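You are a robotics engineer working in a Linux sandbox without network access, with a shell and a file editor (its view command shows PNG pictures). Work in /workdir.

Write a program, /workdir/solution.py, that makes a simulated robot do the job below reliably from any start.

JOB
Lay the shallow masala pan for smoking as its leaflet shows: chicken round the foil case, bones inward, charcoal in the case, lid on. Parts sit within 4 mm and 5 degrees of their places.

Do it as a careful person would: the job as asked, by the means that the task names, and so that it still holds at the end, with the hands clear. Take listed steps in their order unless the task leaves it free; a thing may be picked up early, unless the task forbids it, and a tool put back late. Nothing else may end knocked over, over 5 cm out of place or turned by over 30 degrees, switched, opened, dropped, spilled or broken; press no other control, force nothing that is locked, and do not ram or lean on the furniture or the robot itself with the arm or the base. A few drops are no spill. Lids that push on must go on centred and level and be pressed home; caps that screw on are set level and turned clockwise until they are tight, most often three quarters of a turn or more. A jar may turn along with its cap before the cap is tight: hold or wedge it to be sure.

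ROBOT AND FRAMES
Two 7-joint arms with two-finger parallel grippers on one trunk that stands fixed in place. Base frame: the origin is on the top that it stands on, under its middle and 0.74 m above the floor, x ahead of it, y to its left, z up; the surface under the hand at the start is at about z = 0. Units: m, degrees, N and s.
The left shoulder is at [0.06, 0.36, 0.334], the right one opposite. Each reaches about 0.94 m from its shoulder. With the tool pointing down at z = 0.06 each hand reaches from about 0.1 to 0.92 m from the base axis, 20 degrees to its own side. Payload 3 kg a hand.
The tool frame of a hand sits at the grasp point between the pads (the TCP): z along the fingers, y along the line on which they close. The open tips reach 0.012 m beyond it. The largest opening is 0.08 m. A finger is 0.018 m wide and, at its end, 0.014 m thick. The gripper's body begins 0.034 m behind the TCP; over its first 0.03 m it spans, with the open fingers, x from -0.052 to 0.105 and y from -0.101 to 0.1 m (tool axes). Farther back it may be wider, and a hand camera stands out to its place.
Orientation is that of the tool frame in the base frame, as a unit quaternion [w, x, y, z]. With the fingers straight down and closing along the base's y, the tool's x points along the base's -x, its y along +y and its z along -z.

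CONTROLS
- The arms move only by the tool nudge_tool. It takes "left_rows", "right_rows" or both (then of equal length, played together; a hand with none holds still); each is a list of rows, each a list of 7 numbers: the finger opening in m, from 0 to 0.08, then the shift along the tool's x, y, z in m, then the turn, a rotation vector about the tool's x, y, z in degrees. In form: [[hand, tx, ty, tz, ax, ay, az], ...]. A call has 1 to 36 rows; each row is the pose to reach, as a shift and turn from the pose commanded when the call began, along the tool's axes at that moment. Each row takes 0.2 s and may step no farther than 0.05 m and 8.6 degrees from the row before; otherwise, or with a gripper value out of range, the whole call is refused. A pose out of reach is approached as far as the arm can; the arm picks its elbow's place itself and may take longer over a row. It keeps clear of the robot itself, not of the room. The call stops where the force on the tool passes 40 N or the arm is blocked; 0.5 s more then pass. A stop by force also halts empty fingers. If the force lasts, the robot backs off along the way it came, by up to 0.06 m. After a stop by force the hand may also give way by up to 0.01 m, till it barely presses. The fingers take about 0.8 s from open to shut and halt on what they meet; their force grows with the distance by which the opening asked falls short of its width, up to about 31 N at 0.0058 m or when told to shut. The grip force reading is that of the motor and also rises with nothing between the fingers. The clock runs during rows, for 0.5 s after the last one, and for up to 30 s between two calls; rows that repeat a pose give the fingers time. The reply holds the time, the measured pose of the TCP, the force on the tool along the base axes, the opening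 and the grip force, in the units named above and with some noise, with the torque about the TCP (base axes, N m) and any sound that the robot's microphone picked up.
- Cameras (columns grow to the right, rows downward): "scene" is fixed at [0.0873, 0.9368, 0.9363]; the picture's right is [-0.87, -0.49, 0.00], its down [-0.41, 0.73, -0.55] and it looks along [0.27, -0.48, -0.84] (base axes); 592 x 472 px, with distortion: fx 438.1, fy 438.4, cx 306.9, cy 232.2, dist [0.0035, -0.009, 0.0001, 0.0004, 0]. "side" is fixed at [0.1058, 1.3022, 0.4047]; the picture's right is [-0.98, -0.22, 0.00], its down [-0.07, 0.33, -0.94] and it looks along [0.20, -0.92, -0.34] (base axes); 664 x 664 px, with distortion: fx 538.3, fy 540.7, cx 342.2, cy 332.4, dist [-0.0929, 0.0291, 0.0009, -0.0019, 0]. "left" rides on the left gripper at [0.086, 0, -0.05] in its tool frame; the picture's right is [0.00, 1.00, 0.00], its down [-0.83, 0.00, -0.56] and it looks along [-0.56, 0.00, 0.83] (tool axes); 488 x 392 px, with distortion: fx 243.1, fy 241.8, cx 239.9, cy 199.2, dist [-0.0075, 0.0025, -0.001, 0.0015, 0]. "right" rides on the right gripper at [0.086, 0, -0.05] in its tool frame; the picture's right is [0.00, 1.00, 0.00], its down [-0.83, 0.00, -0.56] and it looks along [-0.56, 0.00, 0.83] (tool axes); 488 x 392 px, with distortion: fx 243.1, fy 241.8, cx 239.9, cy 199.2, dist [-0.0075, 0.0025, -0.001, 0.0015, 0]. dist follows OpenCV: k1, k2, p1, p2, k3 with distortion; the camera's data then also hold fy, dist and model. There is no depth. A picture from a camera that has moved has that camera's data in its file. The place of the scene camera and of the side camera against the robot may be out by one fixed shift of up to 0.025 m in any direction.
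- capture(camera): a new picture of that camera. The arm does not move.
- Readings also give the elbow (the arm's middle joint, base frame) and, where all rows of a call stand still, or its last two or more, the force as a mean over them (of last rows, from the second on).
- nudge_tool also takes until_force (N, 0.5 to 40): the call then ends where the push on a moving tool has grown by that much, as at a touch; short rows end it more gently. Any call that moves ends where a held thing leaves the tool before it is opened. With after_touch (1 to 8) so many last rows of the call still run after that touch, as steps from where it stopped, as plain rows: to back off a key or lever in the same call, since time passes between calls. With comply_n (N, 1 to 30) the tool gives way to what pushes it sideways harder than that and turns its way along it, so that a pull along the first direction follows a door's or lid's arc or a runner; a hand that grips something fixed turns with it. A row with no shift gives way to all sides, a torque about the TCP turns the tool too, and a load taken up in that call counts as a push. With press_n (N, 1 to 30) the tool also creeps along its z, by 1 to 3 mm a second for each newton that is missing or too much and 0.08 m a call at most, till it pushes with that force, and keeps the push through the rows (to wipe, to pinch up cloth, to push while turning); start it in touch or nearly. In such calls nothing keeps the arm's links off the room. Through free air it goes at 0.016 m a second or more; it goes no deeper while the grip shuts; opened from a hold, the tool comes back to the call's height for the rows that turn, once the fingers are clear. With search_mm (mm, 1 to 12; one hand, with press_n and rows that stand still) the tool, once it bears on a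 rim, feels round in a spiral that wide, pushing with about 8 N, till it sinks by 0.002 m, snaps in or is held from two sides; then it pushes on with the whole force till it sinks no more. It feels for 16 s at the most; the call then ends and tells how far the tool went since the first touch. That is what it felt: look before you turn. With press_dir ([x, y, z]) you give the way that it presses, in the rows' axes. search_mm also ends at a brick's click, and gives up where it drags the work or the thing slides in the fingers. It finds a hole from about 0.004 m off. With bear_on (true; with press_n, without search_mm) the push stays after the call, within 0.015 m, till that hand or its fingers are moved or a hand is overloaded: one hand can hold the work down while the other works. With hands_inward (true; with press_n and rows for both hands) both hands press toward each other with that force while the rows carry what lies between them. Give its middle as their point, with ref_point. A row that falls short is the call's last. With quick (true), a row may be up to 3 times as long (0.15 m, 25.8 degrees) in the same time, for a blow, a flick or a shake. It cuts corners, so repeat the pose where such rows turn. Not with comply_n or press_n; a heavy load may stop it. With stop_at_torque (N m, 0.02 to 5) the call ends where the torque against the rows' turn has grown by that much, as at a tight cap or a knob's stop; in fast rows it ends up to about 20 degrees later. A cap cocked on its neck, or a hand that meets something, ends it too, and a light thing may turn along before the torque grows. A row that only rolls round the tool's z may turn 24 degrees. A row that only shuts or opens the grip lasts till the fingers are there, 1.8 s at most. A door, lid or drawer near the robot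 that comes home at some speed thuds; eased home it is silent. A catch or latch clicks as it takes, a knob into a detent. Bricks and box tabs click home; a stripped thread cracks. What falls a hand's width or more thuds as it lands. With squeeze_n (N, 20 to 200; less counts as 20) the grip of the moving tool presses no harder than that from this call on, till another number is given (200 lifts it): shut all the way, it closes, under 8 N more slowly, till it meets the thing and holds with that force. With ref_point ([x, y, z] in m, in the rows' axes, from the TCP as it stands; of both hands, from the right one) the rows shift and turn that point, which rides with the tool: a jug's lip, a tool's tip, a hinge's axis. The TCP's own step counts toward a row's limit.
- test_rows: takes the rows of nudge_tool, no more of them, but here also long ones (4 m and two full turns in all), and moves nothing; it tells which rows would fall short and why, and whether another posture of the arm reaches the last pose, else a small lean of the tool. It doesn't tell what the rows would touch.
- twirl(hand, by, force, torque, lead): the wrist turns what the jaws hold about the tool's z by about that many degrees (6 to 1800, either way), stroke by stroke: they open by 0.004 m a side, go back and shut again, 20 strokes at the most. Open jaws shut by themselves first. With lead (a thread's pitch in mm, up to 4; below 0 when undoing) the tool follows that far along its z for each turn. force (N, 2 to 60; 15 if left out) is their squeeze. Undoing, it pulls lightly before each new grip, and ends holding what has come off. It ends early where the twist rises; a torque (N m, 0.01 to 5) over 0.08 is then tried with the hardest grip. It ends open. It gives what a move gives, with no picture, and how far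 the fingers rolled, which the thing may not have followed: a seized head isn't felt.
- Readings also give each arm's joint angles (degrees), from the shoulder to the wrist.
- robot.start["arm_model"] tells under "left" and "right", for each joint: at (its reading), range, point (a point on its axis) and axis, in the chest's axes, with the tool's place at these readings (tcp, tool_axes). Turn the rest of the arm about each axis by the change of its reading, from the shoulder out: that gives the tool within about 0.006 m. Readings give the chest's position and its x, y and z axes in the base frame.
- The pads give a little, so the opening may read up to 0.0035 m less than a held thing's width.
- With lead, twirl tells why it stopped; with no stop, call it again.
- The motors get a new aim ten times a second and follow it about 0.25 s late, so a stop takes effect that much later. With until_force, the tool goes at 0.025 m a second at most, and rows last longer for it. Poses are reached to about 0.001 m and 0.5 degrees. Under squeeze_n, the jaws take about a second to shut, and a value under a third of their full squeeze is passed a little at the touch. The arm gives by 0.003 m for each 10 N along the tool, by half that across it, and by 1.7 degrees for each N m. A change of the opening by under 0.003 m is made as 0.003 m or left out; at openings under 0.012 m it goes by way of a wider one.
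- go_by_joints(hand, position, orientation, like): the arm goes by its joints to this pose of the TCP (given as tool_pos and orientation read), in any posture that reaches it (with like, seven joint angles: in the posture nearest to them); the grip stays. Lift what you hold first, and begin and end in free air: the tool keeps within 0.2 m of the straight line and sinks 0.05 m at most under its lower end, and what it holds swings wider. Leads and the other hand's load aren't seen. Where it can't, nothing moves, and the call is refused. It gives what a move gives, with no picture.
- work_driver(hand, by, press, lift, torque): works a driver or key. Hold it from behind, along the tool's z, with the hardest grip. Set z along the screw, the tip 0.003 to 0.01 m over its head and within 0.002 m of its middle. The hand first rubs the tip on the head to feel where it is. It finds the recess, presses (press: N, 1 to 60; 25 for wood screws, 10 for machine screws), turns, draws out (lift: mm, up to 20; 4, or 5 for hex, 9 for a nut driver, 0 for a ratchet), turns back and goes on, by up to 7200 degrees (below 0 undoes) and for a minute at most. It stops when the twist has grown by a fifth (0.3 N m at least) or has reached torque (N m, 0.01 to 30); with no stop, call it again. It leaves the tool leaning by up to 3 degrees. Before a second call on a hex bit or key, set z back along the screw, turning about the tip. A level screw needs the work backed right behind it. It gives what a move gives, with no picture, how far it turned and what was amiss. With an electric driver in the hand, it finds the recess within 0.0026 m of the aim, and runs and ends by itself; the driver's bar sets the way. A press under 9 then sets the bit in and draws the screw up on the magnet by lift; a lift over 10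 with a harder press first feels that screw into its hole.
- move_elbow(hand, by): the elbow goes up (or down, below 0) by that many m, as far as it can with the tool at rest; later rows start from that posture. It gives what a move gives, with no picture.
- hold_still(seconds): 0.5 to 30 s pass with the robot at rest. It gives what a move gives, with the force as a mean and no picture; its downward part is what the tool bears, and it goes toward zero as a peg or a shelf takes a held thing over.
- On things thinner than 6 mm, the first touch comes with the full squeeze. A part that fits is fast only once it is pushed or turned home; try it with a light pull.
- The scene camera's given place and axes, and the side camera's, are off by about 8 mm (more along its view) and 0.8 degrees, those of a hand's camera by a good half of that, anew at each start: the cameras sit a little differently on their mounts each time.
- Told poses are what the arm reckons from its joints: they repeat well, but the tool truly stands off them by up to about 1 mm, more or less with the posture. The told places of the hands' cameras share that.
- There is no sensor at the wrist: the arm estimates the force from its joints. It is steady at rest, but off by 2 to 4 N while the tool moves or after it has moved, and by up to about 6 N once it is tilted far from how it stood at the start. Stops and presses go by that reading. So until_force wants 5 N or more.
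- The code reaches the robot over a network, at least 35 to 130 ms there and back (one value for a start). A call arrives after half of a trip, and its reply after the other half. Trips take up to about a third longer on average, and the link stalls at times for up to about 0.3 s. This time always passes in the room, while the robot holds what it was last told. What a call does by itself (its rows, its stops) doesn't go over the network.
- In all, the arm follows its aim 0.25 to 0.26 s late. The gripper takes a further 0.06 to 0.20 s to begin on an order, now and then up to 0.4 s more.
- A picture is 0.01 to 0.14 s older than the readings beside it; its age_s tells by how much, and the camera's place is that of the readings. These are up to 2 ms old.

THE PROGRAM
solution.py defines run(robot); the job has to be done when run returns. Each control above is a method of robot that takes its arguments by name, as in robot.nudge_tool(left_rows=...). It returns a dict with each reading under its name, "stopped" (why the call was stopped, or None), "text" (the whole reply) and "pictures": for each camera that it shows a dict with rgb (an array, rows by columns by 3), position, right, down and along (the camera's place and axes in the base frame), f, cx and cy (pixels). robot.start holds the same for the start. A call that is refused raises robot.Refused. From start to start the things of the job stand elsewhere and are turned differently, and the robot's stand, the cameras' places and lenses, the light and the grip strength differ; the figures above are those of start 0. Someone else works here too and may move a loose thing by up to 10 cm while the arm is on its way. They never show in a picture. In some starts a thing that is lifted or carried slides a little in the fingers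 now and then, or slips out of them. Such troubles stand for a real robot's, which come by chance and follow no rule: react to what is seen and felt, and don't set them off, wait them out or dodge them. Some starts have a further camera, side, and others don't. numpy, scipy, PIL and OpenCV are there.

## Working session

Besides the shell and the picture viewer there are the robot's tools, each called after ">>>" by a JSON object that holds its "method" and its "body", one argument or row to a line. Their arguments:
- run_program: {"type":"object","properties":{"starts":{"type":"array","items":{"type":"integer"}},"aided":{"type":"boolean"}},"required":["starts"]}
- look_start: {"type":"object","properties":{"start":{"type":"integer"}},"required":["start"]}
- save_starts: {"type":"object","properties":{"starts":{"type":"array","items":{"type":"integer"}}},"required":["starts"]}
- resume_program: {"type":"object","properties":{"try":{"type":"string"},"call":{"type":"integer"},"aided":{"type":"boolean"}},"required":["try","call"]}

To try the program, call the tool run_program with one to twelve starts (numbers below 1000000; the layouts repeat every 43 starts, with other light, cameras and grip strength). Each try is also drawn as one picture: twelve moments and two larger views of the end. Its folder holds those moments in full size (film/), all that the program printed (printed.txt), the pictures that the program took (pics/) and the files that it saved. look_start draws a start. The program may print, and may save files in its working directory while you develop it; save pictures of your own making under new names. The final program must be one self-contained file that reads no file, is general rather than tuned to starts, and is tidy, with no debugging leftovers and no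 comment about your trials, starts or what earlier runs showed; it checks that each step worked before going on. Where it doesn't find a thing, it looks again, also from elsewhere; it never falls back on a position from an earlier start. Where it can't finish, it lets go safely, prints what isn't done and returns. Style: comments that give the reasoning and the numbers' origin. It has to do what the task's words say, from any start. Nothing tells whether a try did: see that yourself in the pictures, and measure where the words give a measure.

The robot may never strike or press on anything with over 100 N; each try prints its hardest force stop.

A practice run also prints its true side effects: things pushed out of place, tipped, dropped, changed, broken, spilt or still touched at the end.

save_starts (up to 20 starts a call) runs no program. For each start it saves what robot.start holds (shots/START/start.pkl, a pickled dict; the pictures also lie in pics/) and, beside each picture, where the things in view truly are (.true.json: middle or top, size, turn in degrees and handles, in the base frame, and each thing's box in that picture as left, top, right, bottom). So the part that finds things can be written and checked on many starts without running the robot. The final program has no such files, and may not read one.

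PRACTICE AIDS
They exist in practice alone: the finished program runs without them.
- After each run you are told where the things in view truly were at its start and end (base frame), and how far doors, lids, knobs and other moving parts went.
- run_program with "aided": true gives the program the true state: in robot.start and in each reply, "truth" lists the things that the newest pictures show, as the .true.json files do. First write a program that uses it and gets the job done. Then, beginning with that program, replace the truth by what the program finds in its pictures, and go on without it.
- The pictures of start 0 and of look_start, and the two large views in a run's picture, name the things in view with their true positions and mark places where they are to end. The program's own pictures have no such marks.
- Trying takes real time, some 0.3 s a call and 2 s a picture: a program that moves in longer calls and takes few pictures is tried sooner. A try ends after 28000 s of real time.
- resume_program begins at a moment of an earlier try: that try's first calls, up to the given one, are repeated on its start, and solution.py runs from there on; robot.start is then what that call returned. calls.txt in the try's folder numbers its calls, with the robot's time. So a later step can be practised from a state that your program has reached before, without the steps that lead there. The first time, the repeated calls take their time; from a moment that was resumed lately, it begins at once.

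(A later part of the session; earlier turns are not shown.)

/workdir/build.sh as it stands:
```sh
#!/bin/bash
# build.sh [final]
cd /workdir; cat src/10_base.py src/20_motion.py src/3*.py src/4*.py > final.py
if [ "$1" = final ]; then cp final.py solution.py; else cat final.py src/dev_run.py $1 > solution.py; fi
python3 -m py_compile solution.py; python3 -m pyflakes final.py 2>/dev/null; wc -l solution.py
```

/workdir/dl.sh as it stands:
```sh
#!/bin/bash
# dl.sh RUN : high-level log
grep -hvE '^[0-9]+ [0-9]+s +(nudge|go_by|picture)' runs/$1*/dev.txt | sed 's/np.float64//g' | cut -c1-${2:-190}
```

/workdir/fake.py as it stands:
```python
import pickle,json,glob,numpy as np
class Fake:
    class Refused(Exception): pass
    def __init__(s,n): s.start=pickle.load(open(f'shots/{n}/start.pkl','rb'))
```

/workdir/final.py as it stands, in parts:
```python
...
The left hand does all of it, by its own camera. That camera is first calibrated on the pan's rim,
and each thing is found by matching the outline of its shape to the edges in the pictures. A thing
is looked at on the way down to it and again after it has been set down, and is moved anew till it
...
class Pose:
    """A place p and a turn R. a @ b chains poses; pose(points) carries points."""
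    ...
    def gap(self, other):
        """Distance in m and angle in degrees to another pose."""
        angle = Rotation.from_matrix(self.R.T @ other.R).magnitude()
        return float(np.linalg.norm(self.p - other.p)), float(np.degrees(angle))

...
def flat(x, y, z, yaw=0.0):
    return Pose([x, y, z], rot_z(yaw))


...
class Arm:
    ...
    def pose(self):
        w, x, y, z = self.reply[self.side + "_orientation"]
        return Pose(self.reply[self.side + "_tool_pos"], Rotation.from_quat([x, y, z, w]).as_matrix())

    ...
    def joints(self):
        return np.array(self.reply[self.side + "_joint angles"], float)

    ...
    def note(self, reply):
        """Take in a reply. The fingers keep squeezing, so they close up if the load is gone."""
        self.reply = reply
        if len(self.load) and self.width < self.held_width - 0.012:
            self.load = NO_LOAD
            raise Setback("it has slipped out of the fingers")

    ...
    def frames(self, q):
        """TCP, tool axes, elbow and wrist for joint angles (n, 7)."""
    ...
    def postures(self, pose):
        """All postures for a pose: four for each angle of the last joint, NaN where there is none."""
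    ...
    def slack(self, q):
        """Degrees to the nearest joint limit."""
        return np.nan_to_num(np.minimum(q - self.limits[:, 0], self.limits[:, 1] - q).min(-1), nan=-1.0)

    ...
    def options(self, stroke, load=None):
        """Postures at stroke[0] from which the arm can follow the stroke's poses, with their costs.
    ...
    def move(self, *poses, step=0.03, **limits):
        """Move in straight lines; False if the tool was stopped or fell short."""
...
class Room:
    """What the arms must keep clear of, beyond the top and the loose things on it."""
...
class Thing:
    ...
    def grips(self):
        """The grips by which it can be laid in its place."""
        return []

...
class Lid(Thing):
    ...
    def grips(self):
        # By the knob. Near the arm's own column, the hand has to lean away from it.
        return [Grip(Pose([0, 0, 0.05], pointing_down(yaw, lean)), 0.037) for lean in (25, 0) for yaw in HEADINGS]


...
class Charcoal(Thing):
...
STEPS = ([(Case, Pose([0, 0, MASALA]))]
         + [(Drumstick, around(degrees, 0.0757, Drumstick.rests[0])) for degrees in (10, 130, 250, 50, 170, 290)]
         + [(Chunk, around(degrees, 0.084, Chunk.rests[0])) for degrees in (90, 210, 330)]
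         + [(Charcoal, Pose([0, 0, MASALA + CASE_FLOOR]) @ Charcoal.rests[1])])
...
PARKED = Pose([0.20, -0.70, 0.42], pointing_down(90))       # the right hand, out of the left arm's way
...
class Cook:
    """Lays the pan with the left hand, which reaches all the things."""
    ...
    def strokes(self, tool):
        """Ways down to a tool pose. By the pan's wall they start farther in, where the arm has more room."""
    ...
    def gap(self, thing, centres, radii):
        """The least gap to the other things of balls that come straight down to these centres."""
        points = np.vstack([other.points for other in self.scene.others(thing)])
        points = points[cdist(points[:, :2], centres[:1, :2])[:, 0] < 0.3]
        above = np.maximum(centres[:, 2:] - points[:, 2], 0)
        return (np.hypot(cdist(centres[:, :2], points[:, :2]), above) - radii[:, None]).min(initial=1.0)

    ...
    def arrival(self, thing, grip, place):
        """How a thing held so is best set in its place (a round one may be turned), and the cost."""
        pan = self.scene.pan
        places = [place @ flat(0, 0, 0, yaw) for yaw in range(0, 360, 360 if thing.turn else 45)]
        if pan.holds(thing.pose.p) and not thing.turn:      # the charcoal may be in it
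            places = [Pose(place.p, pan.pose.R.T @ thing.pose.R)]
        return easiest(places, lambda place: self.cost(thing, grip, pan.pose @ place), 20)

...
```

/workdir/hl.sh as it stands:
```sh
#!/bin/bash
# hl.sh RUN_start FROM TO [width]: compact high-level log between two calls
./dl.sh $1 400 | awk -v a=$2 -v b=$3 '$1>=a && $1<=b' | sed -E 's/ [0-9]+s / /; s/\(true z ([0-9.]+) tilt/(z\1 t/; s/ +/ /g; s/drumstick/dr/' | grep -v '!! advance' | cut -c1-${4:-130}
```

```bash
cd /workdir && cat > y8.py <<'E'
exec(open('final.py').read())
from fake import Fake
np.set_printoptions(suppress=True,linewidth=200)
c=Cook(Fake(15)); a=c.arm; s=c.scene
c.room.leaflets=[flat(0.54,0.65,0,-1)]
s.pan.pose=flat(0.2954,0.4457,0,-2.7)
d=s.chicken[0]
for kind,place in STEPS[1:10]:
    t=kind()
    for g in t.grips()[:2]:
        tool=s.pan.pose@place@g.pose
        for k,st in enumerate(c.strokes(tool)):
            q,cost=a.options(st)
            o=np.argsort(cost); seen=[]
            for i in o:
                if all(np.abs(q[i]-x).max()>40 for x,_ in seen): seen.append((q[i],cost[i]))
            print(kind.name,round(place.yaw),'lean',round(np.degrees(np.arcsin(tool.R[2,0]))),k,' | '.join('%s %.0f'%(x.round().astype(int).tolist(),cc) for x,cc in seen[:3]))
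E
python3 y8.py; cat x10.py | head -40; ls runs/058_start1090; tail -5 runs/058_start1090/calls.txt | cut -c1-200
```

```text
drumstick 10 lean 42 0 
drumstick 10 lean 42 1 
drumstick 10 lean 35 0 [-68, -22, 67, 170, 140, 22, 54] 174 | [112, 22, -113, 170, 140, 22, 54] 174 | [42, -35, -90, 168, -146, 16, -84] 179
drumstick 10 lean 35 1 
drumstick 130 lean 42 0 [8, -15, -24, 172, -55, 58, -21] 162 | [-125, 41, 104, 169, -74, 86, -9] 168 | [55, -41, -76, 169, -74, 86, -9] 168
drumstick 130 lean 42 1 [-110, 43, 99, 165, -69, 89, -3] 131 | [70, -43, -81, 165, -69, 89, -3] 131 | [4, -10, -9, 168, -45, 57, -21] 159
drumstick 130 lean 35 0 [-138, 38, 112, 172, -72, 75, -15] 322 | [42, -38, -68, 172, -72, 75, -15] 322
drumstick 130 lean 35 1 [-113, 83, 93, 166, -85, 119, 0] 247 | [67, -83, -87, 166, -85, 119, 0] 247 | [51, -29, -66, 169, -62, 69, -12] 293
drumstick -110 lean 42 0 [80, 55, -95, 164, 65, 99, -12] 69 | [-100, -55, 85, 164, 65, 99, -12] 69 | [40, -65, -96, 168, -44, 69, 75] 129
drumstick -110 lean 42 1 [68, 53, -92, 158, 61, 97, -15] 56 | [-112, -53, 88, 158, 61, 97, -15] 56 | [42, -66, -96, 161, -43, 73, 72] 102
drumstick -110 lean 35 0 [88, 58, -99, 168, 68, 95, -9] 118 | [-92, -58, 81, 168, 68, 95, -9] 118 | [37, -82, -98, 169, -60, 81, 87] 201
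drumstick -110 lean 35 1 [76, 52, -96, 162, 62, 90, -12] 105 | [-104, -52, 84, 162, 62, 90, -12] 105 | [-140, 60, 88, 165, -45, 67, 72] 139
drumstick 50 lean 42 0 [132, 13, -154, 170, -144, 20, -12] 135 | [-48, -13, 26, 170, -144, 20, -12] 135 | [-6, -14, -23, 172, -139, 26, -27] 174
drumstick 50 lean 42 1 
drumstick 50 lean 35 0 [-47, -11, 19, 167, -140, 12, -21] 108 | [102, 16, -122, 164, -154, 7, 3] 108 | [-80, -16, 60, 163, -156, 7, 6] 135
drumstick 50 lean 35 1 
drumstick 170 lean 42 0 [59, -53, -86, 163, -57, 95, 21] 48 | [-121, 53, 94, 163, -57, 95, 21] 48 | [-84, -47, 88, 167, 31, 67, -54] 101
drumstick 170 lean 42 1 [70, -55, -91, 155, -55, 96, 24] 37 | [-110, 55, 89, 155, -55, 96, 24] 37 | [-89, -64, 95, 158, 43, 79, -63] 72
drumstick 170 lean 35 0 [50, -53, -81, 167, -59, 89, 18] 99 | [-130, 53, 99, 167, -59, 89, 18] 99 | [-79, -48, 83, 171, 36, 63, -57] 205
drumstick 170 lean 35 1 [64, -59, -87, 159, -60, 94, 24] 86 | [-116, 59, 93, 159, -60, 94, 24] 86 | [-85, -55, 90, 162, 42, 70, -60] 115
drumstick -70 lean 42 0 [-108, 52, 75, 149, 159, -30, -87] 169 | [72, -52, -105, 149, 159, -30, -87] 169
drumstick -70 lean 42 1 [-105, -41, 76, 169, 77, 85, 12] 232 | [75, 41, -104, 169, 77, 85, 12] 232 | [68, 87, -91, 168, 94, 129, 9] 256
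drumstick -70 lean 35 0 [-106, 45, 79, 151, 158, -28, -81] 135 | [74, -45, -101, 151, 158, -28, -81] 135
drumstick -70 lean 35 1 [-93, -37, 68, 171, 75, 74, 18] 319 | [87, 37, -112, 171, 75, 74, 18] 319 | [19, -93, -107, 171, -75, 75, 114] 331
chunk 90 lean 42 0 [79, 50, -87, 157, -149, -15, 54] 12 | [-101, -50, 93, 157, -149, -15, 54] 12 | [81, 62, -95, 165, -112, -23, 12] 85
chunk 90 lean 42 1 [-93, -52, 96, 156, -152, -21, 66] 45 | [87, 52, -84, 156, -152, -21, 66] 45
chunk 90 lean 35 0 [-105, -42, 90, 156, -150, -16, 48] 18 | [75, 42, -90, 156, -150, -16, 48] 18 | [-103, -54, 81, 164, -113, -23, 6] 68
chunk 90 lean 35 1 [85, 45, -89, 157, -150, -21, 57] 40 | [-95, -45, 91, 157, -150, -21, 57] 40
chunk -150 lean 42 0 [-94, -59, 88, 162, 49, 92, -39] 48 | [86, 59, -92, 162, 49, 92, -39] 48 | [50, -59, -89, 163, -45, 87, 48] 60
chunk -150 lean 42 1 [-103, -58, 92, 155, 47, 92, -39] 37 | [77, 58, -88, 155, 47, 92, -39] 37 | [-122, 60, 87, 155, -44, 88, 48] 45
chunk -150 lean 35 0 [-85, -50, 80, 167, 47, 81, -33] 105 | [95, 50, -100, 167, 47, 81, -33] 105 | [-135, 59, 95, 167, -49, 83, 48] 108
chunk -150 lean 35 1 [83, 58, -92, 159, 51, 88, -39] 87 | [-97, -58, 88, 159, 51, 88, -39] 87 | [-126, 65, 90, 159, -51, 88, 51] 95
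chunk -30 lean 42 0 [56, -41, -87, 161, 149, -5, -39] 25 | [-124, 41, 93, 161, 149, -5, -39] 25 | [-130, 36, 108, 168, 118, 1, 3] 118
chunk -30 lean 42 1 [-135, 47, 91, 162, 150, -11, -51] 86 | [45, -47, -89, 162, 150, -11, -51] 86 | [43, -52, -79, 170, 116, -13, -9] 182
chunk -30 lean 35 0 [-121, 34, 96, 159, 151, -7, -33] 32 | [59, -34, -84, 159, 151, -7, -33] 32 | [54, -32, -70, 167, 119, -4, 9] 97
chunk -30 lean 35 1 [-132, 39, 97, 162, 150, -12, -42] 87 | [48, -39, -83, 162, 150, -12, -42] 87 | [46, -46, -73, 170, 116, -14, 0] 183

# experiment: grip height against settling in the fingers
def _work(s):
    scene, arm = s.scene, s.arm
    s.room.arms["right"].travel([PARKED]); arm.set_grip(0.08); scene.survey()
    rnd = np.random.default_rng(); D = [t for t in scene.chicken[:6]]
    zs = [0.0028, 0.0018, 0.0008, -0.0002]
    for k in range(24):
        t = D[k % 6]; z = zs[(k + k // 6) % 4]
        x, lean = (-0.003, 42) if rnd.random() < 0.75 else (-0.004, 35)
        grip = Grip(Pose([x, 0, z], pointing_down(0, lean)), 0.029)
        if not np.isfinite(s.cost(t, grip, t.pose)): continue
        try:
            stroke = s.approach(t, grip); hover, low, tool = stroke
            ws = []; note = arm.note
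            def note2(r): ws.append(round(1000 * r['left_grip_width'], 1)); note(r)
            sg = arm.set_grip; info = {}
            def sg2(o, **k):
                a = (arm.pose.p[2], arm.reply['left_ft_force'][2]); sg(o, **k)
                info.update(pre=1000 * (a[0] - t.pose.p[2]), rise=1000 * (arm.pose.p[2] - a[0]), fz=arm.reply['left_ft_force'][2] - a[1], w0=1000 * arm.width, f0=a[1]); ws.clear()
            arm.note, arm.set_grip = note2, sg2
            try:
                s.take(t, grip, stroke); arm.set_grip = sg
                side = Pose(hover.p + [0, -0.08, 0], rot_z(rnd.choice([-40, 40])) @ hover.R)
                with suppress(Setback): arm.travel([side])
                s.travel(stroke); s.go(low, step=0.02)
            finally: arm.note, arm.set_grip = note, sg
            DEV('RESULT', z, lean, ' '.join('%.1f' % info[n] for n in ('pre', 'rise', 'fz', 'w0', 'f0')), '%.1f' % (info['w0'] - min(ws)))
            s.set_down(stroke)
        except Setback as e:
            DEV('RESULT-X', z, lean, e); s.let_go(); scene.find(t)
Cook.work = _work
calls.txt
dev.txt
film
film.png
log.pkl
pics
printed.txt
solution.py
807 966.7 s capture
808 968.2 s go_by_joints
809 969.6 s go_by_joints
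810 970.4 s nudge_tool
811 970.4 s capture
```

```bash
cd /workdir && grep -l "resum\|RESUME" *.py; for f in x5.py x6.py x7.py x9.py; do echo "# $f"; head -12 $f 2>/dev/null | cut -c1-200; done; sed -n 150,156p runs/058_start1090/calls.txt; grep -c . runs/058_start1090/calls.txt
```

```text
# x5.py
def work(robot):
    room,L,S=setup(robot)
    D=[t for t in S['truth'] if 'drumstick' in t['name']]
    D.sort(key=lambda t:t['centre'][0]); t=D[0]; home=tpose(t)
    def rel(near):
        r=robot.capture(camera='left'); t=tr(r,'drumstick',near); return tpose(t),t
    trials=[(x,lean,yaw,dy) for lean,xs in ((42,(-2,2)),(35,(-4,-1))) for x in xs for yaw in (0,-4) for dy in (-1.5,1.5)]
    for i,(x,lean,yaw,dy) in enumerate(trials):
        g=Pose([x/1000,dy/1000,0.0018],pointing_down(yaw,lean)); tool=tpose(t)@g
        try:
            L.set_grip(0.044); L.travel([tool.shifted([0,0,0.1]),tool]); L.move(tool.shifted([0,0,0.008]))
            L.aim=L.pose; L.move(tool,step=0.004,until_force=9); miss=tpose(t).inv()(L.pose.p)*1000-g.p*1000
# x6.py

def _work(self):
    scene, arm = self.scene, self.arm
    self.room.arms["right"].travel([PARKED]); arm.set_grip(0.08); scene.survey()
    self.lay(scene.case, STEPS[0][1]); k = scene.charcoal; place = STEPS[-1][1]
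    def truth():
        scene.picture(); u = [t for t in STATE['truth'] if 'charcoal' in t['name']]; c = [t for t in STATE['truth'] if 'case' in t['name']]
        if not u: return '?'
        u = u[0]; G = scene.pan.pose
        return '[%.0f %.0f y%.0f t%d]' % (*(G.inv()(u['centre']) * 1000)[:2], (u['yaw'] - G.yaw + 180) % 360 - 180, u['tilt']) + ('c%.0f,%.0f' % tuple((G.inv()(c[0]['centre']) * 1000)[:2]) if c else '
    g, rest = k.turning_up()
    spot, _ = easiest([flat(x, y, 0, yaw) @ rest for x, y in ((0.52, 0.27), (0.5, 0.22)) for yaw in range(0, 360, 30)], lambda p: self.cost(k, g, p) + self.choose(k, place, p)[1], 100)
# x7.py

def _work(self):
    scene, arm = self.scene, self.arm
    self.room.arms["right"].travel([PARKED]); arm.set_grip(0.08); scene.survey()
    self.lay(scene.case, STEPS[0][1]); k = scene.charcoal; place = STEPS[-1][1]
    def truth():
        scene.picture(); u = [t for t in STATE['truth'] if 'charcoal' in t['name']]; c = [t for t in STATE['truth'] if 'case' in t['name']]
        if not u: return '?'
        u = u[0]; G = scene.pan.pose
        return '[%.0f %.0f y%.0f t%d]' % (*(G.inv()(u['centre']) * 1000)[:2], (u['yaw'] - G.yaw + 180) % 360 - 180, u['tilt']) + ('c%.0f,%.0f' % tuple((G.inv()(c[0]['centre']) * 1000)[:2]) if c else '
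    g, rest = k.turning_up()
    spot, _ = easiest([flat(x, y, 0, yaw) @ rest for x, y in ((0.52, 0.27), (0.5, 0.22)) for yaw in range(0, 360, 30)], lambda p: self.cost(k, g, p) + self.choose(k, place, p)[1], 100)
# x9.py
150 221.3 s nudge_tool
151 221.3 s test_rows
152 221.4 s capture
153 223.1 s nudge_tool
154 227.0 s nudge_tool
155 228.1 s nudge_tool
156 229.4 s nudge_tool
811
```

```bash
cd /workdir && python3 - <<'E'
import pickle
s=pickle.load(open('shots/15/start.pkl','rb'))
keep={k:s[k] for k in s if k!='pictures' and k!='truth' and k!='text'}
import json,numpy as np
open('x11.py','w').write('''
START0 = %s
def run(robot):
    robot.start = dict(START0, **robot.start)
    room = Room(robot); arm = room.arms['left']; arm.opening = 0.0
    hover = arm.pose; low = Pose([0.2522, 0.5028, 0.0657], hover.R); bottom = Pose([0.251, 0.5028, 0.045], hover.R)
    def mv(p, step, **k):
        t = arm.reply['clock']; ok = arm.move(p, step=step, **k)
        return '%%s%%s %%.1fs' %% ('' if ok else 'BLOCK ', arm.joints[:3].round().astype(int).tolist(), arm.reply['clock'] - t), ok
    for step in (0.02, 0.03, 0.01, 0.005, 0.02, 0.03, 0.01, 0.005, 0.03, 0.01, 0.005):
        o = []
        for p in (low, bottom, low, hover):
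            for k in range(4):
                s, ok = mv(p, step if k == 0 else 0.004); o.append(s)
                if ok: break
        print(step, ' | '.join(o))
''' % json.dumps(keep, default=lambda o: o.tolist()).replace('null','None').replace('true','True').replace('false','False'))
E
./build.sh x11.py
```

```text
1818 solution.py
```

>>> {"method": "resume_program", "body": {
  "try": "058_start1090",
  "call": 152
}}

```text
start 1090: the program ran to its end; ended at 311 s after 61 calls; force stops 0; side effects: dum chicken is still touched; picture: runs/059_start1090/film.png
truly, at the start (base frame, m): shallow masala pan middle [0.296, 0.446, 0.038], turned -3.0 degrees; marinated drumstick middle [0.186, 0.785, 0.019], turned 4.0 degrees; marinated drumstick middle [0.196, 0.718, 0.019], turned 4.0 degrees; marinated thigh chunk middle [0.206, 0.651, 0.02], turned 4.0 degrees; marinated drumstick middle [0.283, 0.8, 0.019], turned 8.0 degrees; marinated drumstick middle [0.293, 0.733, 0.019], turned 8.0 degrees; marinated thigh chunk middle [0.303, 0.665, 0.02], turned 8.0 degrees; marinated drumstick middle [0.38, 0.815, 0.019], turned 12.0 degrees; marinated drumstick middle [0.39, 0.747, 0.019], turned 12.0 degrees; marinated thigh chunk middle [0.4, 0.68, 0.02], turned 12.0 degrees; pleated foil case middle [0.463, 0.2, 0.015], turned 144.0 degrees; charcoal chunk middle [0.46, 0.023, 0.012], turned -92.0 degrees; domed pan lid middle [0.205, 0.142, 0.029], turned 91.0 degrees; kebab stand leaflet middle [0.634, -0.38, 0.133], turned -90.0 degrees; green tikka cube middle [0.446, -0.195, 0.026], turned -90.0 degrees; steel chicken tray middle [0.292, 0.731, 0.006], turned -82.0 degrees
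truly, at the end (base frame, m): shallow masala pan middle [0.295, 0.447, 0.038], turned -3.0 degrees; marinated drumstick middle [0.371, 0.455, 0.023], turned 10.0 degrees; marinated drumstick middle [0.196, 0.718, 0.019], turned 4.0 degrees; marinated thigh chunk middle [0.206, 0.651, 0.02], turned 4.0 degrees; marinated drumstick middle [0.278, 0.47, 0.125], turned 129.0 degrees; marinated drumstick middle [0.293, 0.733, 0.019], turned 8.0 degrees; marinated thigh chunk middle [0.303, 0.665, 0.02], turned 8.0 degrees; marinated drumstick middle [0.38, 0.815, 0.019], turned 12.0 degrees; marinated drumstick middle [0.39, 0.747, 0.019], turned 12.0 degrees; marinated thigh chunk middle [0.4, 0.68, 0.02], turned 12.0 degrees; pleated foil case middle [0.297, 0.446, 0.023], turned 141.0 degrees; charcoal chunk middle [0.46, 0.023, 0.012], turned -92.0 degrees; domed pan lid middle [0.205, 0.142, 0.029], turned 91.0 degrees; steel chicken tray middle [0.292, 0.731, 0.006], turned -82.0 degrees; smoking leaflet middle [0.624, 0.649, 0.133], turned -88.0 degrees; three-armed handle middle [0.337, -0.66, 0.016], turned -90.0 degrees
truly, parts that move: light switch rocker turns from -7 (shut) to 7 (open) degrees: 7 at the start, 7 to 7 on the way, 7 at the end
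0.02 [-131, -6, 114] 2.1s | [-134, -17, 121] 0.9s | [-128, -7, 112] 0.9s | BLOCK [-127, -7, 112] 0.8s | BLOCK [-126, -4, 111] 1.2s | BLOCK [-126, -4, 111] 0.7s | BLOCK [-126, -4, 110] 0.8s
0.03 BLOCK [-126, -4, 110] 0.7s | BLOCK [-126, -4, 110] 0.8s | BLOCK [-125, -4, 110] 0.8s | BLOCK [-125, -4, 110] 0.8s | [-130, -19, 118] 0.7s | [-131, -6, 115] 1.1s | [-130, 17, 122] 1.1s
0.01 [-129, -7, 112] 2.2s | [-134, -17, 120] 1.1s | [-129, -8, 114] 1.2s | [-130, 18, 121] 2.1s
0.005 [-131, -6, 115] 3.7s | [-134, -17, 121] 1.6s | [-130, -7, 114] 1.5s | [-130, 18, 121] 4.0s
0.02 BLOCK [-126, 7, 113] 1.2s | BLOCK [-126, 4, 111] 1.3s | BLOCK [-125, 4, 111] 0.9s | BLOCK [-125, 4, 111] 0.8s | [-130, -19, 118] 1.2s | [-131, -6, 115] 1.5s | [-130, 17, 122] 1.3s
0.03 [-130, -7, 114] 1.4s | [-133, -17, 120] 0.7s | [-127, -8, 112] 0.8s | BLOCK [-126, -8, 111] 0.7s | [-127, 18, 119] 4.5s
0.01 BLOCK [-126, 6, 112] 1.8s | BLOCK [-126, 6, 111] 0.9s | BLOCK [-126, 6, 111] 0.9s | BLOCK [-126, 6, 111] 0.7s | [-130, -19, 118] 1.5s | [-131, -7, 115] 1.5s | [-130, 18, 122] 2.1s
0.005 [-128, -8, 112] 3.8s | [-133, -17, 120] 1.5s | [-129, -7, 113] 1.6s | BLOCK [-127, -4, 112] 1.1s | BLOCK [-126, -2, 111] 1.0s | BLOCK [-126, -2, 110] 0.9s | BLOCK [-126, -2, 110] 0.7s
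0.03 [-127, -8, 111] 0.7s | [-130, -19, 118] 0.8s | [-131, -7, 115] 1.1s | [-130, 18, 121] 1.2s
0.01 BLOCK [-127, 4, 111] 1.9s | [-130, -7, 114] 1.7s | [-133, -17, 120] 1.2s | [-129, -7, 113] 1.2s | [-130, 18, 122] 2.2s
0.005 [-130, -7, 114] 3.7s | [-133, -18, 120] 1.5s | [-131, -7, 115] 1.6s | [-130, 17, 122] 3.7s
```

```bash
cd /workdir && cat > y9.py <<'E'
exec(open('final.py').read())
from fake import Fake
import glob,re
c=Cook(Fake(5)); a=c.arm
Q=[];B=[];F=[];P=[];PQ=[]
for f in sorted(glob.glob('runs/0[345]*/dev.txt')):
    prev=None
    for l in open(f):
        m=re.search(r'(nudge|go_by) \[(.*?)\] \[(.*?)\]',l)
        if not m or int(l.split()[0])<30: continue
        p=np.array(eval(m.group(2))); q=eval(m.group(3))
        if m.group(1)=='nudge' and prev is not None and ('arm was blocked' in l or np.linalg.norm(p-prev[0])>0.015):
            Q.append(q); PQ.append(prev[1]); B.append('arm was blocked' in l and "robot's body" in l); F.append(f[5:18]+' '+l.split()[0])
        prev=p,q
Q=np.array(Q,float);B=np.array(B);PQ=np.array(PQ,float)
def sv(q):
    p0,R0,_,_=a.frames(q); J=np.zeros((len(q),6,7))
    for j in range(7):
        d=q.copy(); d[:,j]+=0.01; p,R,_,_=a.frames(d)
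        J[:,:3,j]=(p-p0)/np.radians(0.01); J[:,3:,j]=0.3*Rotation.from_matrix(R@R0.transpose(0,2,1)).as_rotvec()/np.radians(0.01)
    return np.linalg.svd(J,compute_uv=False)[:,-1]
np.set_printoptions(suppress=True,linewidth=200)
S=sv(Q); mid=np.min([sv(PQ+(Q-PQ)*t) for t in (0,.25,.5,.75,1)],0)
for i in np.nonzero(B)[0]: print(F[i],Q[i].astype(int).tolist(),'%.3f'%S[i])
print(len(Q),np.percentile(mid[~B],[0,0.1,0.5,1,2,5,10,50]).round(3))
for lo,hi in ((0,.01),(.01,.02),(.02,.03),(.03,.04),(.04,.05),(.05,.07),(.07,1)):
    k=(mid>=lo)&(mid<hi); print(lo,hi,k.sum(),B[k].sum())
E
python3 y9.py | cut -c1-150
```

```text
030_start11/d 168 [-129, -9, 110, 169, -56, 38, -18] 0.046
052_start1043 171 [-127, -12, 109, 168, -52, 36, -19] 0.048
052_start1064 824 [130, 0, -142, 169, -131, -26, -154] 0.047
052_start1064 879 [-103, 0, 106, 165, -65, 90, 8] 0.038
052_start1064 881 [-103, 0, 106, 165, -65, 90, 8] 0.038
052_start1064 883 [-103, 0, 106, 165, -65, 90, 8] 0.038
052_start1064 927 [110, -1, -122, 168, -132, -26, -154] 0.030
052_start1064 991 [100, 0, -109, 167, -133, -25, 24] 0.013
052_start1064 993 [96, -2, -104, 167, -135, -25, 27] 0.009
052_start1064 998 [131, -1, -137, 168, -117, -21, 22] 0.027
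053_start1064 632 [-88, 2, 117, 165, -74, 89, 5] 0.061
053_start1064 634 [-87, 0, 116, 166, -74, 90, 5] 0.057
053_start1064 636 [-87, 0, 116, 166, -74, 90, 5] 0.057
053_start1064 638 [-87, 0, 116, 166, -74, 90, 5] 0.057
053_start1064 640 [-87, 0, 116, 166, -74, 90, 5] 0.057
058_start1090 154 [-126, 8, 112, 168, -59, 56, -13] 0.055
058_start1090 157 [-121, -8, 111, 169, -49, 40, -17] 0.045
058_start1090 221 [-128, -6, 113, 170, -53, 34, -17] 0.047
058_start1090 331 [-128, -8, 113, 170, -56, 39, -15] 0.050
058_start1090 332 [-134, -4, 117, 170, -59, 42, -14] 0.058
11036 [0.004 0.01  0.02  0.027 0.039 0.05  0.058 0.1  ]
0 0.01 12 1
0.01 0.02 45 1
0.02 0.03 84 1
0.03 0.04 108 4
0.04 0.05 328 7
0.05 0.07 1427 6
0.07 1 9032 0
```

```bash
cd /workdir && python3 - <<'E'
s=open('x11.py').read()
i=s.index('    for step in (0.02, 0.03')
s=s[:i]+'''    def byj(p):
        q = arm.postures(p); q = q[arm.slack(q) > 1.5]; q = q[np.argmin(np.abs(q - arm.joints).sum(1))]
        x, y, z, w = Rotation.from_matrix(p.R).as_quat().tolist()
        try: arm.note(robot.go_by_joints(hand='left', position=p.p.tolist(), orientation=[w, x, y, z], like=q.tolist()))
        except robot.Refused as e: return 'refused', False
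        return 'J%s' % arm.joints[:3].round().astype(int).tolist(), arm.pose.gap(p)[0] < 0.005
    def elbow(p):
        arm.note(robot.move_elbow(hand='left', by=-0.02)); s = 'E%s' % arm.joints[:3].round().astype(int).tolist()
        t, ok = mv(p, 0.02); return s + t, ok
    n = 0
    for cycle in range(30):
        for p in (low, bottom, low, hover):
            s, ok = mv(p, (0.02, 0.01, 0.015)[cycle % 3]); o = [s]
            if ok: continue
            way = n % 3; n += 1
            for k in range(3):
                s, ok = mv(p, 0.049) if way == 0 else byj(p) if way == 1 else elbow(p); o.append(s)
                if ok: break
            print(way, 'down' if p is low else 'up', ' | '.join(o))
'''
open('x11.py','w').write(s)
E
./build.sh x11.py
```

```text
1830 solution.py
```

>>> {"method": "resume_program", "body": {
  "try": "058_start1090",
  "call": 152
}}

```text
start 1090: the program ran to its end; ended at 409 s after 162 calls; force stops 0; side effects: dum chicken is still touched; picture: runs/060_start1090/film.png
truly, at the start (base frame, m): shallow masala pan middle [0.296, 0.446, 0.038], turned -3.0 degrees; marinated drumstick middle [0.186, 0.785, 0.019], turned 4.0 degrees; marinated drumstick middle [0.196, 0.718, 0.019], turned 4.0 degrees; marinated thigh chunk middle [0.206, 0.651, 0.02], turned 4.0 degrees; marinated drumstick middle [0.283, 0.8, 0.019], turned 8.0 degrees; marinated drumstick middle [0.293, 0.733, 0.019], turned 8.0 degrees; marinated thigh chunk middle [0.303, 0.665, 0.02], turned 8.0 degrees; marinated drumstick middle [0.38, 0.815, 0.019], turned 12.0 degrees; marinated drumstick middle [0.39, 0.747, 0.019], turned 12.0 degrees; marinated thigh chunk middle [0.4, 0.68, 0.02], turned 12.0 degrees; pleated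 foil case middle [0.463, 0.2, 0.015], turned 144.0 degrees; charcoal chunk middle [0.46, 0.023, 0.012], turned -92.0 degrees; domed pan lid middle [0.205, 0.142, 0.029], turned 91.0 degrees; kebab stand leaflet middle [0.634, -0.38, 0.133], turned -90.0 degrees; green tikka cube middle [0.446, -0.195, 0.026], turned -90.0 degrees; steel chicken tray middle [0.292, 0.731, 0.006], turned -82.0 degrees
truly, at the end (base frame, m): shallow masala pan middle [0.295, 0.447, 0.038], turned -3.0 degrees; marinated drumstick middle [0.371, 0.455, 0.023], turned 10.0 degrees; marinated drumstick middle [0.196, 0.718, 0.019], turned 4.0 degrees; marinated thigh chunk middle [0.206, 0.651, 0.02], turned 4.0 degrees; marinated drumstick middle [0.278, 0.469, 0.125], turned 130.0 degrees; marinated drumstick middle [0.293, 0.733, 0.019], turned 8.0 degrees; marinated thigh chunk middle [0.303, 0.665, 0.02], turned 8.0 degrees; marinated drumstick middle [0.38, 0.815, 0.019], turned 12.0 degrees; marinated drumstick middle [0.39, 0.747, 0.019], turned 12.0 degrees; marinated thigh chunk middle [0.4, 0.68, 0.02], turned 12.0 degrees; pleated foil case middle [0.297, 0.446, 0.023], turned 141.0 degrees; charcoal chunk middle [0.46, 0.023, 0.012], turned -92.0 degrees; domed pan lid middle [0.205, 0.142, 0.029], turned 91.0 degrees; steel chicken tray middle [0.292, 0.731, 0.006], turned -82.0 degrees; smoking leaflet middle [0.624, 0.649, 0.133], turned -88.0 degrees; three-armed handle middle [0.337, -0.66, 0.016], turned -90.0 degrees
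0 down BLOCK [-126, 7, 112] 1.5s | BLOCK [-126, 7, 112] 0.7s | [-133, -6, 117] 1.2s
1 down BLOCK [-127, 8, 113] 1.3s | refused | refused | refused
2 up BLOCK [-128, -7, 112] 0.8s | E[-128, -7, 112]BLOCK [-128, -7, 112] 0.7s | E[-128, -7, 112]BLOCK [-128, -7, 112] 0.7s | E[-128, -7, 112]BLOCK [-128, -7, 112] 0.7s
0 down BLOCK [-125, 6, 111] 1.5s | BLOCK [-125, 6, 111] 0.6s | BLOCK [-125, 6, 111] 0.6s | BLOCK [-125, 6, 111] 0.6s
1 down BLOCK [-126, 9, 113] 1.2s | refused | refused | refused
2 down BLOCK [-127, 7, 112] 1.5s | E[-127, 7, 112]BLOCK [-126, 7, 112] 0.8s | E[-126, 7, 112]BLOCK [-126, 7, 112] 0.8s | E[-126, 7, 112]BLOCK [-126, 7, 112] 0.7s
0 up BLOCK [-128, -6, 112] 0.8s | BLOCK [-127, -6, 112] 0.7s | BLOCK [-127, -6, 112] 0.6s | [-132, 17, 124] 1.3s
1 down BLOCK [-127, 9, 113] 1.7s | refused | refused | refused
2 down BLOCK [-128, 11, 114] 1.2s | E[-128, 11, 114][-129, -7, 113] 1.2s
0 up BLOCK [-127, -4, 111] 0.9s | BLOCK [-127, -4, 111] 0.6s | BLOCK [-126, -4, 111] 0.7s | BLOCK [-126, -4, 111] 0.6s
1 down BLOCK [-127, 6, 113] 1.5s | refused | refused | refused
2 down BLOCK [-127, 4, 112] 1.9s | E[-127, 5, 112][-131, -6, 114] 1.0s
0 down BLOCK [-126, 7, 112] 1.5s | BLOCK [-126, 7, 112] 0.7s | BLOCK [-126, 7, 112] 0.7s | BLOCK [-126, 7, 111] 0.7s
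```

```bash
cd /workdir && diff src_old6/42_cook.py src/42_cook.py; diff src_old6/40_things.py src/40_things.py; grep -E "confirm|SURVEYED" runs/058_start1081/dev.txt | cut -c1-330; cat > y10.py <<'E'
exec(open('final.py').read())
from fake import Fake
np.set_printoptions(suppress=True,linewidth=200)
c=Cook(Fake(6)); a=c.arm; s=c.scene
c.room.leaflets=[flat(0.53,0.72,0,-1),flat(0.54,-0.33,0,0)]
r=c.room.arms['right']; q=r.postures(PARKED); q=q[r.slack(q)>15][0]; r.reply=dict(r.reply); r.reply['right_joint angles']=q.tolist()
s.pan.pose=flat(0.3118,0.5031,0,4.7); s.case.pose=flat(0.6784,0.2666,0); s.charcoal.pose=flat(0.4993,0.1499,0,53)@Charcoal.rests[0]
for x in (0.672,0.676,0.6784,0.682,0.69):
    s.case.pose=flat(x,0.2666,0); o=[]
    for g in s.case.grips():
        k=c.cost(s.case,g,s.case.pose)
        if np.isfinite(k): o.append('%.0f/%.0f:%.0f+%.0f'%(g.pose.yaw,np.degrees(np.arcsin(g.pose.R[2,0])),k,c.arrival(s.case,g,STEPS[0][1])[1]))
    print(x,o)
E
python3 y10.py
```

```text
257a258,262
>     def handholds(self, thing):
>         """Plain grips on a thing. Where the hand has no room, it grips askew, which turns the thing its way."""
>         return easiest([thing.plain_grips(twist) for twist in (0, 20, -20, 40, -40)],
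>                        lambda grips: min(self.cost(thing, grip, thing.pose) for grip in grips), 400)[0] or []
> 
274c279
<             self.by_way_of_tray(thing, thing.plain_grips(), thing.rest, place)
---
>             self.by_way_of_tray(thing, self.handholds(thing), thing.rest, place)
69,70c69,70
<     def plain_grips(self):
<         """Grips across each of its level axes, with the finger tips some 5 or else 10 mm above what it lies on."""
---
>     def plain_grips(self, twist):
>         """Grips across each of its level axes, or so many degrees askew; the finger tips stay 5 or 10 mm up."""
72c72,73
<         return [Grip(self.pose.inv() @ Pose([*middle, bottom + z], pointing_down(heading(axis) + side, lean)), width)
---
>         return [Grip(self.pose.inv() @ Pose([*middle, bottom + z], pointing_down(heading(axis) + side + twist, lean)),
>                      width + 0.018 * abs(np.sin(np.radians(twist))))        # askew, the pads meet it by their edges
124c125,126
<         return KNOB.fit([picture], pose, sliding(0.005))[0] > 1.1      # the pan's rim passes for its ring
---
>         # The pan's rim may pass for its ring; but the knob matches from 0.85 up, and what lies in the pan far less.
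>         return KNOB.fit([picture], pose, sliding(0.005))[0] > 0.7
160,161c162,163
<         # reach below its widest line, 2 mm short of the floor; elsewhere the wet taper squeezes out.
<         return [Grip(Pose([x, 0, 0.0018], pointing_down(0, lean)), 0.029) for x, lean in ((-0.003, 42), (-0.004, 35))]
---
>         # reach below its widest line, 1.5 mm short of the floor; elsewhere the wet taper squeezes out.
>         return [Grip(Pose([x, 0, 0.001], pointing_down(0, lean)), 0.029) for x, lean in ((-0.003, 42), (-0.004, 35))]
25 36s   confirm pan True [0.35, 2.2, 1.2] [0.3089 0.5016 0.    ] yaw 4.7 tilt 0 ERR -3.1 -0.4 yaw -0.3 (true z 0.0380 tilt 0)
48 67s   confirm lid True [0.14, 2.22, 1.66] [0.2634 0.1845 0.    ] yaw 0.0 tilt 0 ERR 0.4 0.5 yaw 0.0 (true z 0.0290 tilt 0)
59 80s    picture 10 survey/find/confirm
59 80s   confirm foil case True [0.23, 1.26, 1.24] [0.6784 0.2666 0.    ] yaw 0.0 tilt 0 ERR 2.4 0.6 yaw 0.0 (true z 0.0150 tilt 0)
66 88s    picture 12 survey/find/confirm
66 88s   confirm charcoal True [1.0, 0.93, 1.1] [0.4993 0.1499 0.0121] yaw 53.5 tilt 92 ERR 0.3 0.9 yaw 0.5 (true z 0.0120 tilt 92)
71 118s   confirm tray True [1.35, 1.35, 1.36] [0.3452 0.8061 0.    ] yaw 4.9 tilt 0 ERR 0.2 1.1 yaw 89.9 (true z 0.0060 tilt 0)
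71 118s SURVEYED mount [0.1 3.3 1.2] [0.07 0.27 0.04] pan [0.3118 0.5031 0.    ] yaw 4.7 tilt 0 ERR -0.2 1.1 yaw -0.3 (true z 0.0380 tilt 0) leaflets [array([0.53, 0.72, 0.  ]), array([ 0.54, -0.33,  0.  ])]
0.672 ['180/-20:7+inf', '0/45:51+34']
0.676 ['180/-20:23+inf', '0/45:67+34']
0.6784 ['180/-20:32+inf']
0.682 ['180/-20:47+inf']
0.69 []
```

```bash
cd /workdir && ./hl.sh 058_start1090 470 823 150 | grep -v "FIND pan\|confirm pan\|check pan" | awk '!/confirm dr False/ || c++<3' | head -70
```

```text
478 see dr [0.56] [0.3116 0.372 0.0235] yaw -66.3 tilt 0 ERR -1.4 7.0 yaw -2.3 (z0.0360 t 37)
478 LAID dr seen [-0.8 -6.8 0. ] [0. 0. 6.4] TRUE [ 6.7 -7.4 12.5] yaw 9 tilt 37
485 check tray True 1.33 [0.3 0.2 0. ] [0.292 0.7302 0. ] yaw 8.5 tilt 0 ERR -0.0 -0.8 yaw 90.5 (z0.0060 t 0)
485 FIND dr
497 confirm dr False [0.44, 0.37, 0.36] [0.4553 0.4209 0.0235] yaw 12.9 tilt 0 ERR 83.3 -33.1 yaw 2.9 (z0.0230 t 0)
501 confirm dr True [0.64, 0.35, 0.65] [0.315 0.3687 0.0235] yaw -72.4 tilt 0 ERR 2.0 3.7 yaw -8.4 (z0.0360 t 37)
501 TAKE dr [0.315 0.369 0.024] yaw -74 lean 42 width 0.029 cost 188
510 see dr [0.67] [0.3137 0.3697 0.0235] yaw -67.2 tilt 0 ERR 0.7 4.7 yaw -3.2 (z0.0360 t 37)
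512 see dr [0.6] [0.3118 0.3709 0.0235] yaw -64.1 tilt 0 ERR -1.2 5.9 yaw -0.1 (z0.0360 t 37)
514 !! take the hand was held up match 0.60
515 FIND dr
530 confirm dr False [0.78, 0.58, 0.5] [0.4599 0.4171 0.0235] yaw 35.5 tilt 0 ERR 87.9 -36.9 yaw 25.5 (z0.0230 t 0)
534 confirm dr True [0.35, 0.38, 0.57] [0.3026 0.3703 0.0235] yaw -67.2 tilt 0 ERR 2.6 1.3 yaw -5.2 (z0.0270 t 50)
538 check tray True 1.39 [-0.2 0.1 0. ] [0.2918 0.7303 0. ] yaw 8.5 tilt 0 ERR -0.2 -0.7 yaw 90.5 (z0.0060 t 0)
538 FIND dr
553 confirm dr False [0.36, 0.37, 0.22] [0.1478 0.4623 0.0235] yaw 98.0 tilt 0 ERR -73.2 -1.7 yaw -68.0 (z0.0230 t 0)
560 confirm dr True [0.68, 0.31, 0.67] [0.2639 0.3761 0.0235] yaw -110.8 tilt 0 ERR -1.1 0.1 yaw 0.2 (z0.0230 t 0)
564 check tray True 1.37 [-0.1 -0.1 0. ] [0.2918 0.7303 0. ] yaw 8.5 tilt 0 ERR -0.2 -0.7 yaw 90.5 (z0.0060 t 0)
564 FIND dr
580 REFUSED go_by_joints it found no way there; nothing moved
629 REFUSED go_by_joints it found no way there; nothing moved
680 REFUSED go_by_joints it found no way there; nothing moved
694 confirm dr True [0.35, 0.37, 0.57] [0.302 0.3719 0.0235] yaw -68.3 tilt 0 ERR 2.0 2.9 yaw -6.3 (z0.0270 t 50)
698 check tray True 1.38 [0. 0. 0.] [0.2918 0.7303 0. ] yaw 8.5 tilt 0 ERR -0.2 -0.7 yaw 90.5 (z0.0060 t 0)
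698 FIND dr
712 confirm dr True [0.37, 0.37, 0.6] [0.3021 0.3716 0.0235] yaw -67.0 tilt 0 ERR 2.1 2.6 yaw -5.0 (z0.0270 t 50)
716 check tray True 1.37 [ 0. -0.1 0. ] [0.2918 0.7302 0. ] yaw 8.5 tilt 0 ERR -0.2 -0.8 yaw 90.5 (z0.0060 t 0)
716 FIND dr
724 REFUSED go_by_joints it found no way there; nothing moved
734 confirm dr True [0.34, 0.37, 0.6] [0.3017 0.3717 0.0235] yaw -66.9 tilt 0 ERR 1.7 2.7 yaw -4.9 (z0.0270 t 50)
738 check tray True 1.38 [-0.1 0. 0. ] [0.2917 0.7302 0. ] yaw 8.5 tilt 0 ERR -0.3 -0.8 yaw 90.5 (z0.0060 t 0)
738 FIND dr
755 confirm dr True [0.35, 0.35, 0.57] [0.3021 0.3706 0.0235] yaw -67.7 tilt 0 ERR 2.1 1.6 yaw -5.7 (z0.0270 t 50)
759 check tray True 1.36 [ 0.2 -0.1 0. ] [0.2918 0.7302 0. ] yaw 8.5 tilt 0 ERR -0.2 -0.8 yaw 90.5 (z0.0060 t 0)
759 FIND dr
768 confirm dr True [0.39, 0.38, 0.61] [0.3022 0.3717 0.0235] yaw -67.7 tilt 0 ERR 2.2 2.7 yaw -5.7 (z0.0270 t 50)
772 check tray True 1.37 [-0. 0.1 0. ] [0.2918 0.7302 0. ] yaw 8.5 tilt 0 ERR -0.2 -0.8 yaw 90.5 (z0.0060 t 0)
772 FIND dr
784 confirm dr True [0.39, 0.34, 0.62] [0.3022 0.3708 0.0235] yaw -67.5 tilt 0 ERR 2.2 1.8 yaw -5.5 (z0.0270 t 50)
788 check tray True 1.39 [ 0.1 -0.2 0. ] [0.2918 0.7301 0. ] yaw 8.5 tilt 0 ERR -0.2 -0.9 yaw 90.5 (z0.0060 t 0)
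788 FIND dr
805 confirm dr True [0.35, 0.36, 0.6] [0.3021 0.3716 0.0235] yaw -67.7 tilt 0 ERR 2.1 2.6 yaw -5.7 (z0.0270 t 50)
809 check tray True 1.39 [-0. 0.1 0. ] [0.2918 0.7302 0. ] yaw 8.5 tilt 0 ERR -0.2 -0.8 yaw 90.5 (z0.0060 t 0)
809 FIND dr
823 confirm dr True [0.36, 0.34, 0.59] [0.3022 0.3706 0.0235] yaw -67.7 tilt 0 ERR 2.2 1.6 yaw -5.7 (z0.0270 t 50)
823 !! lay the dr is not in its place match 0.59
823 END real 1074 cpu 162
```

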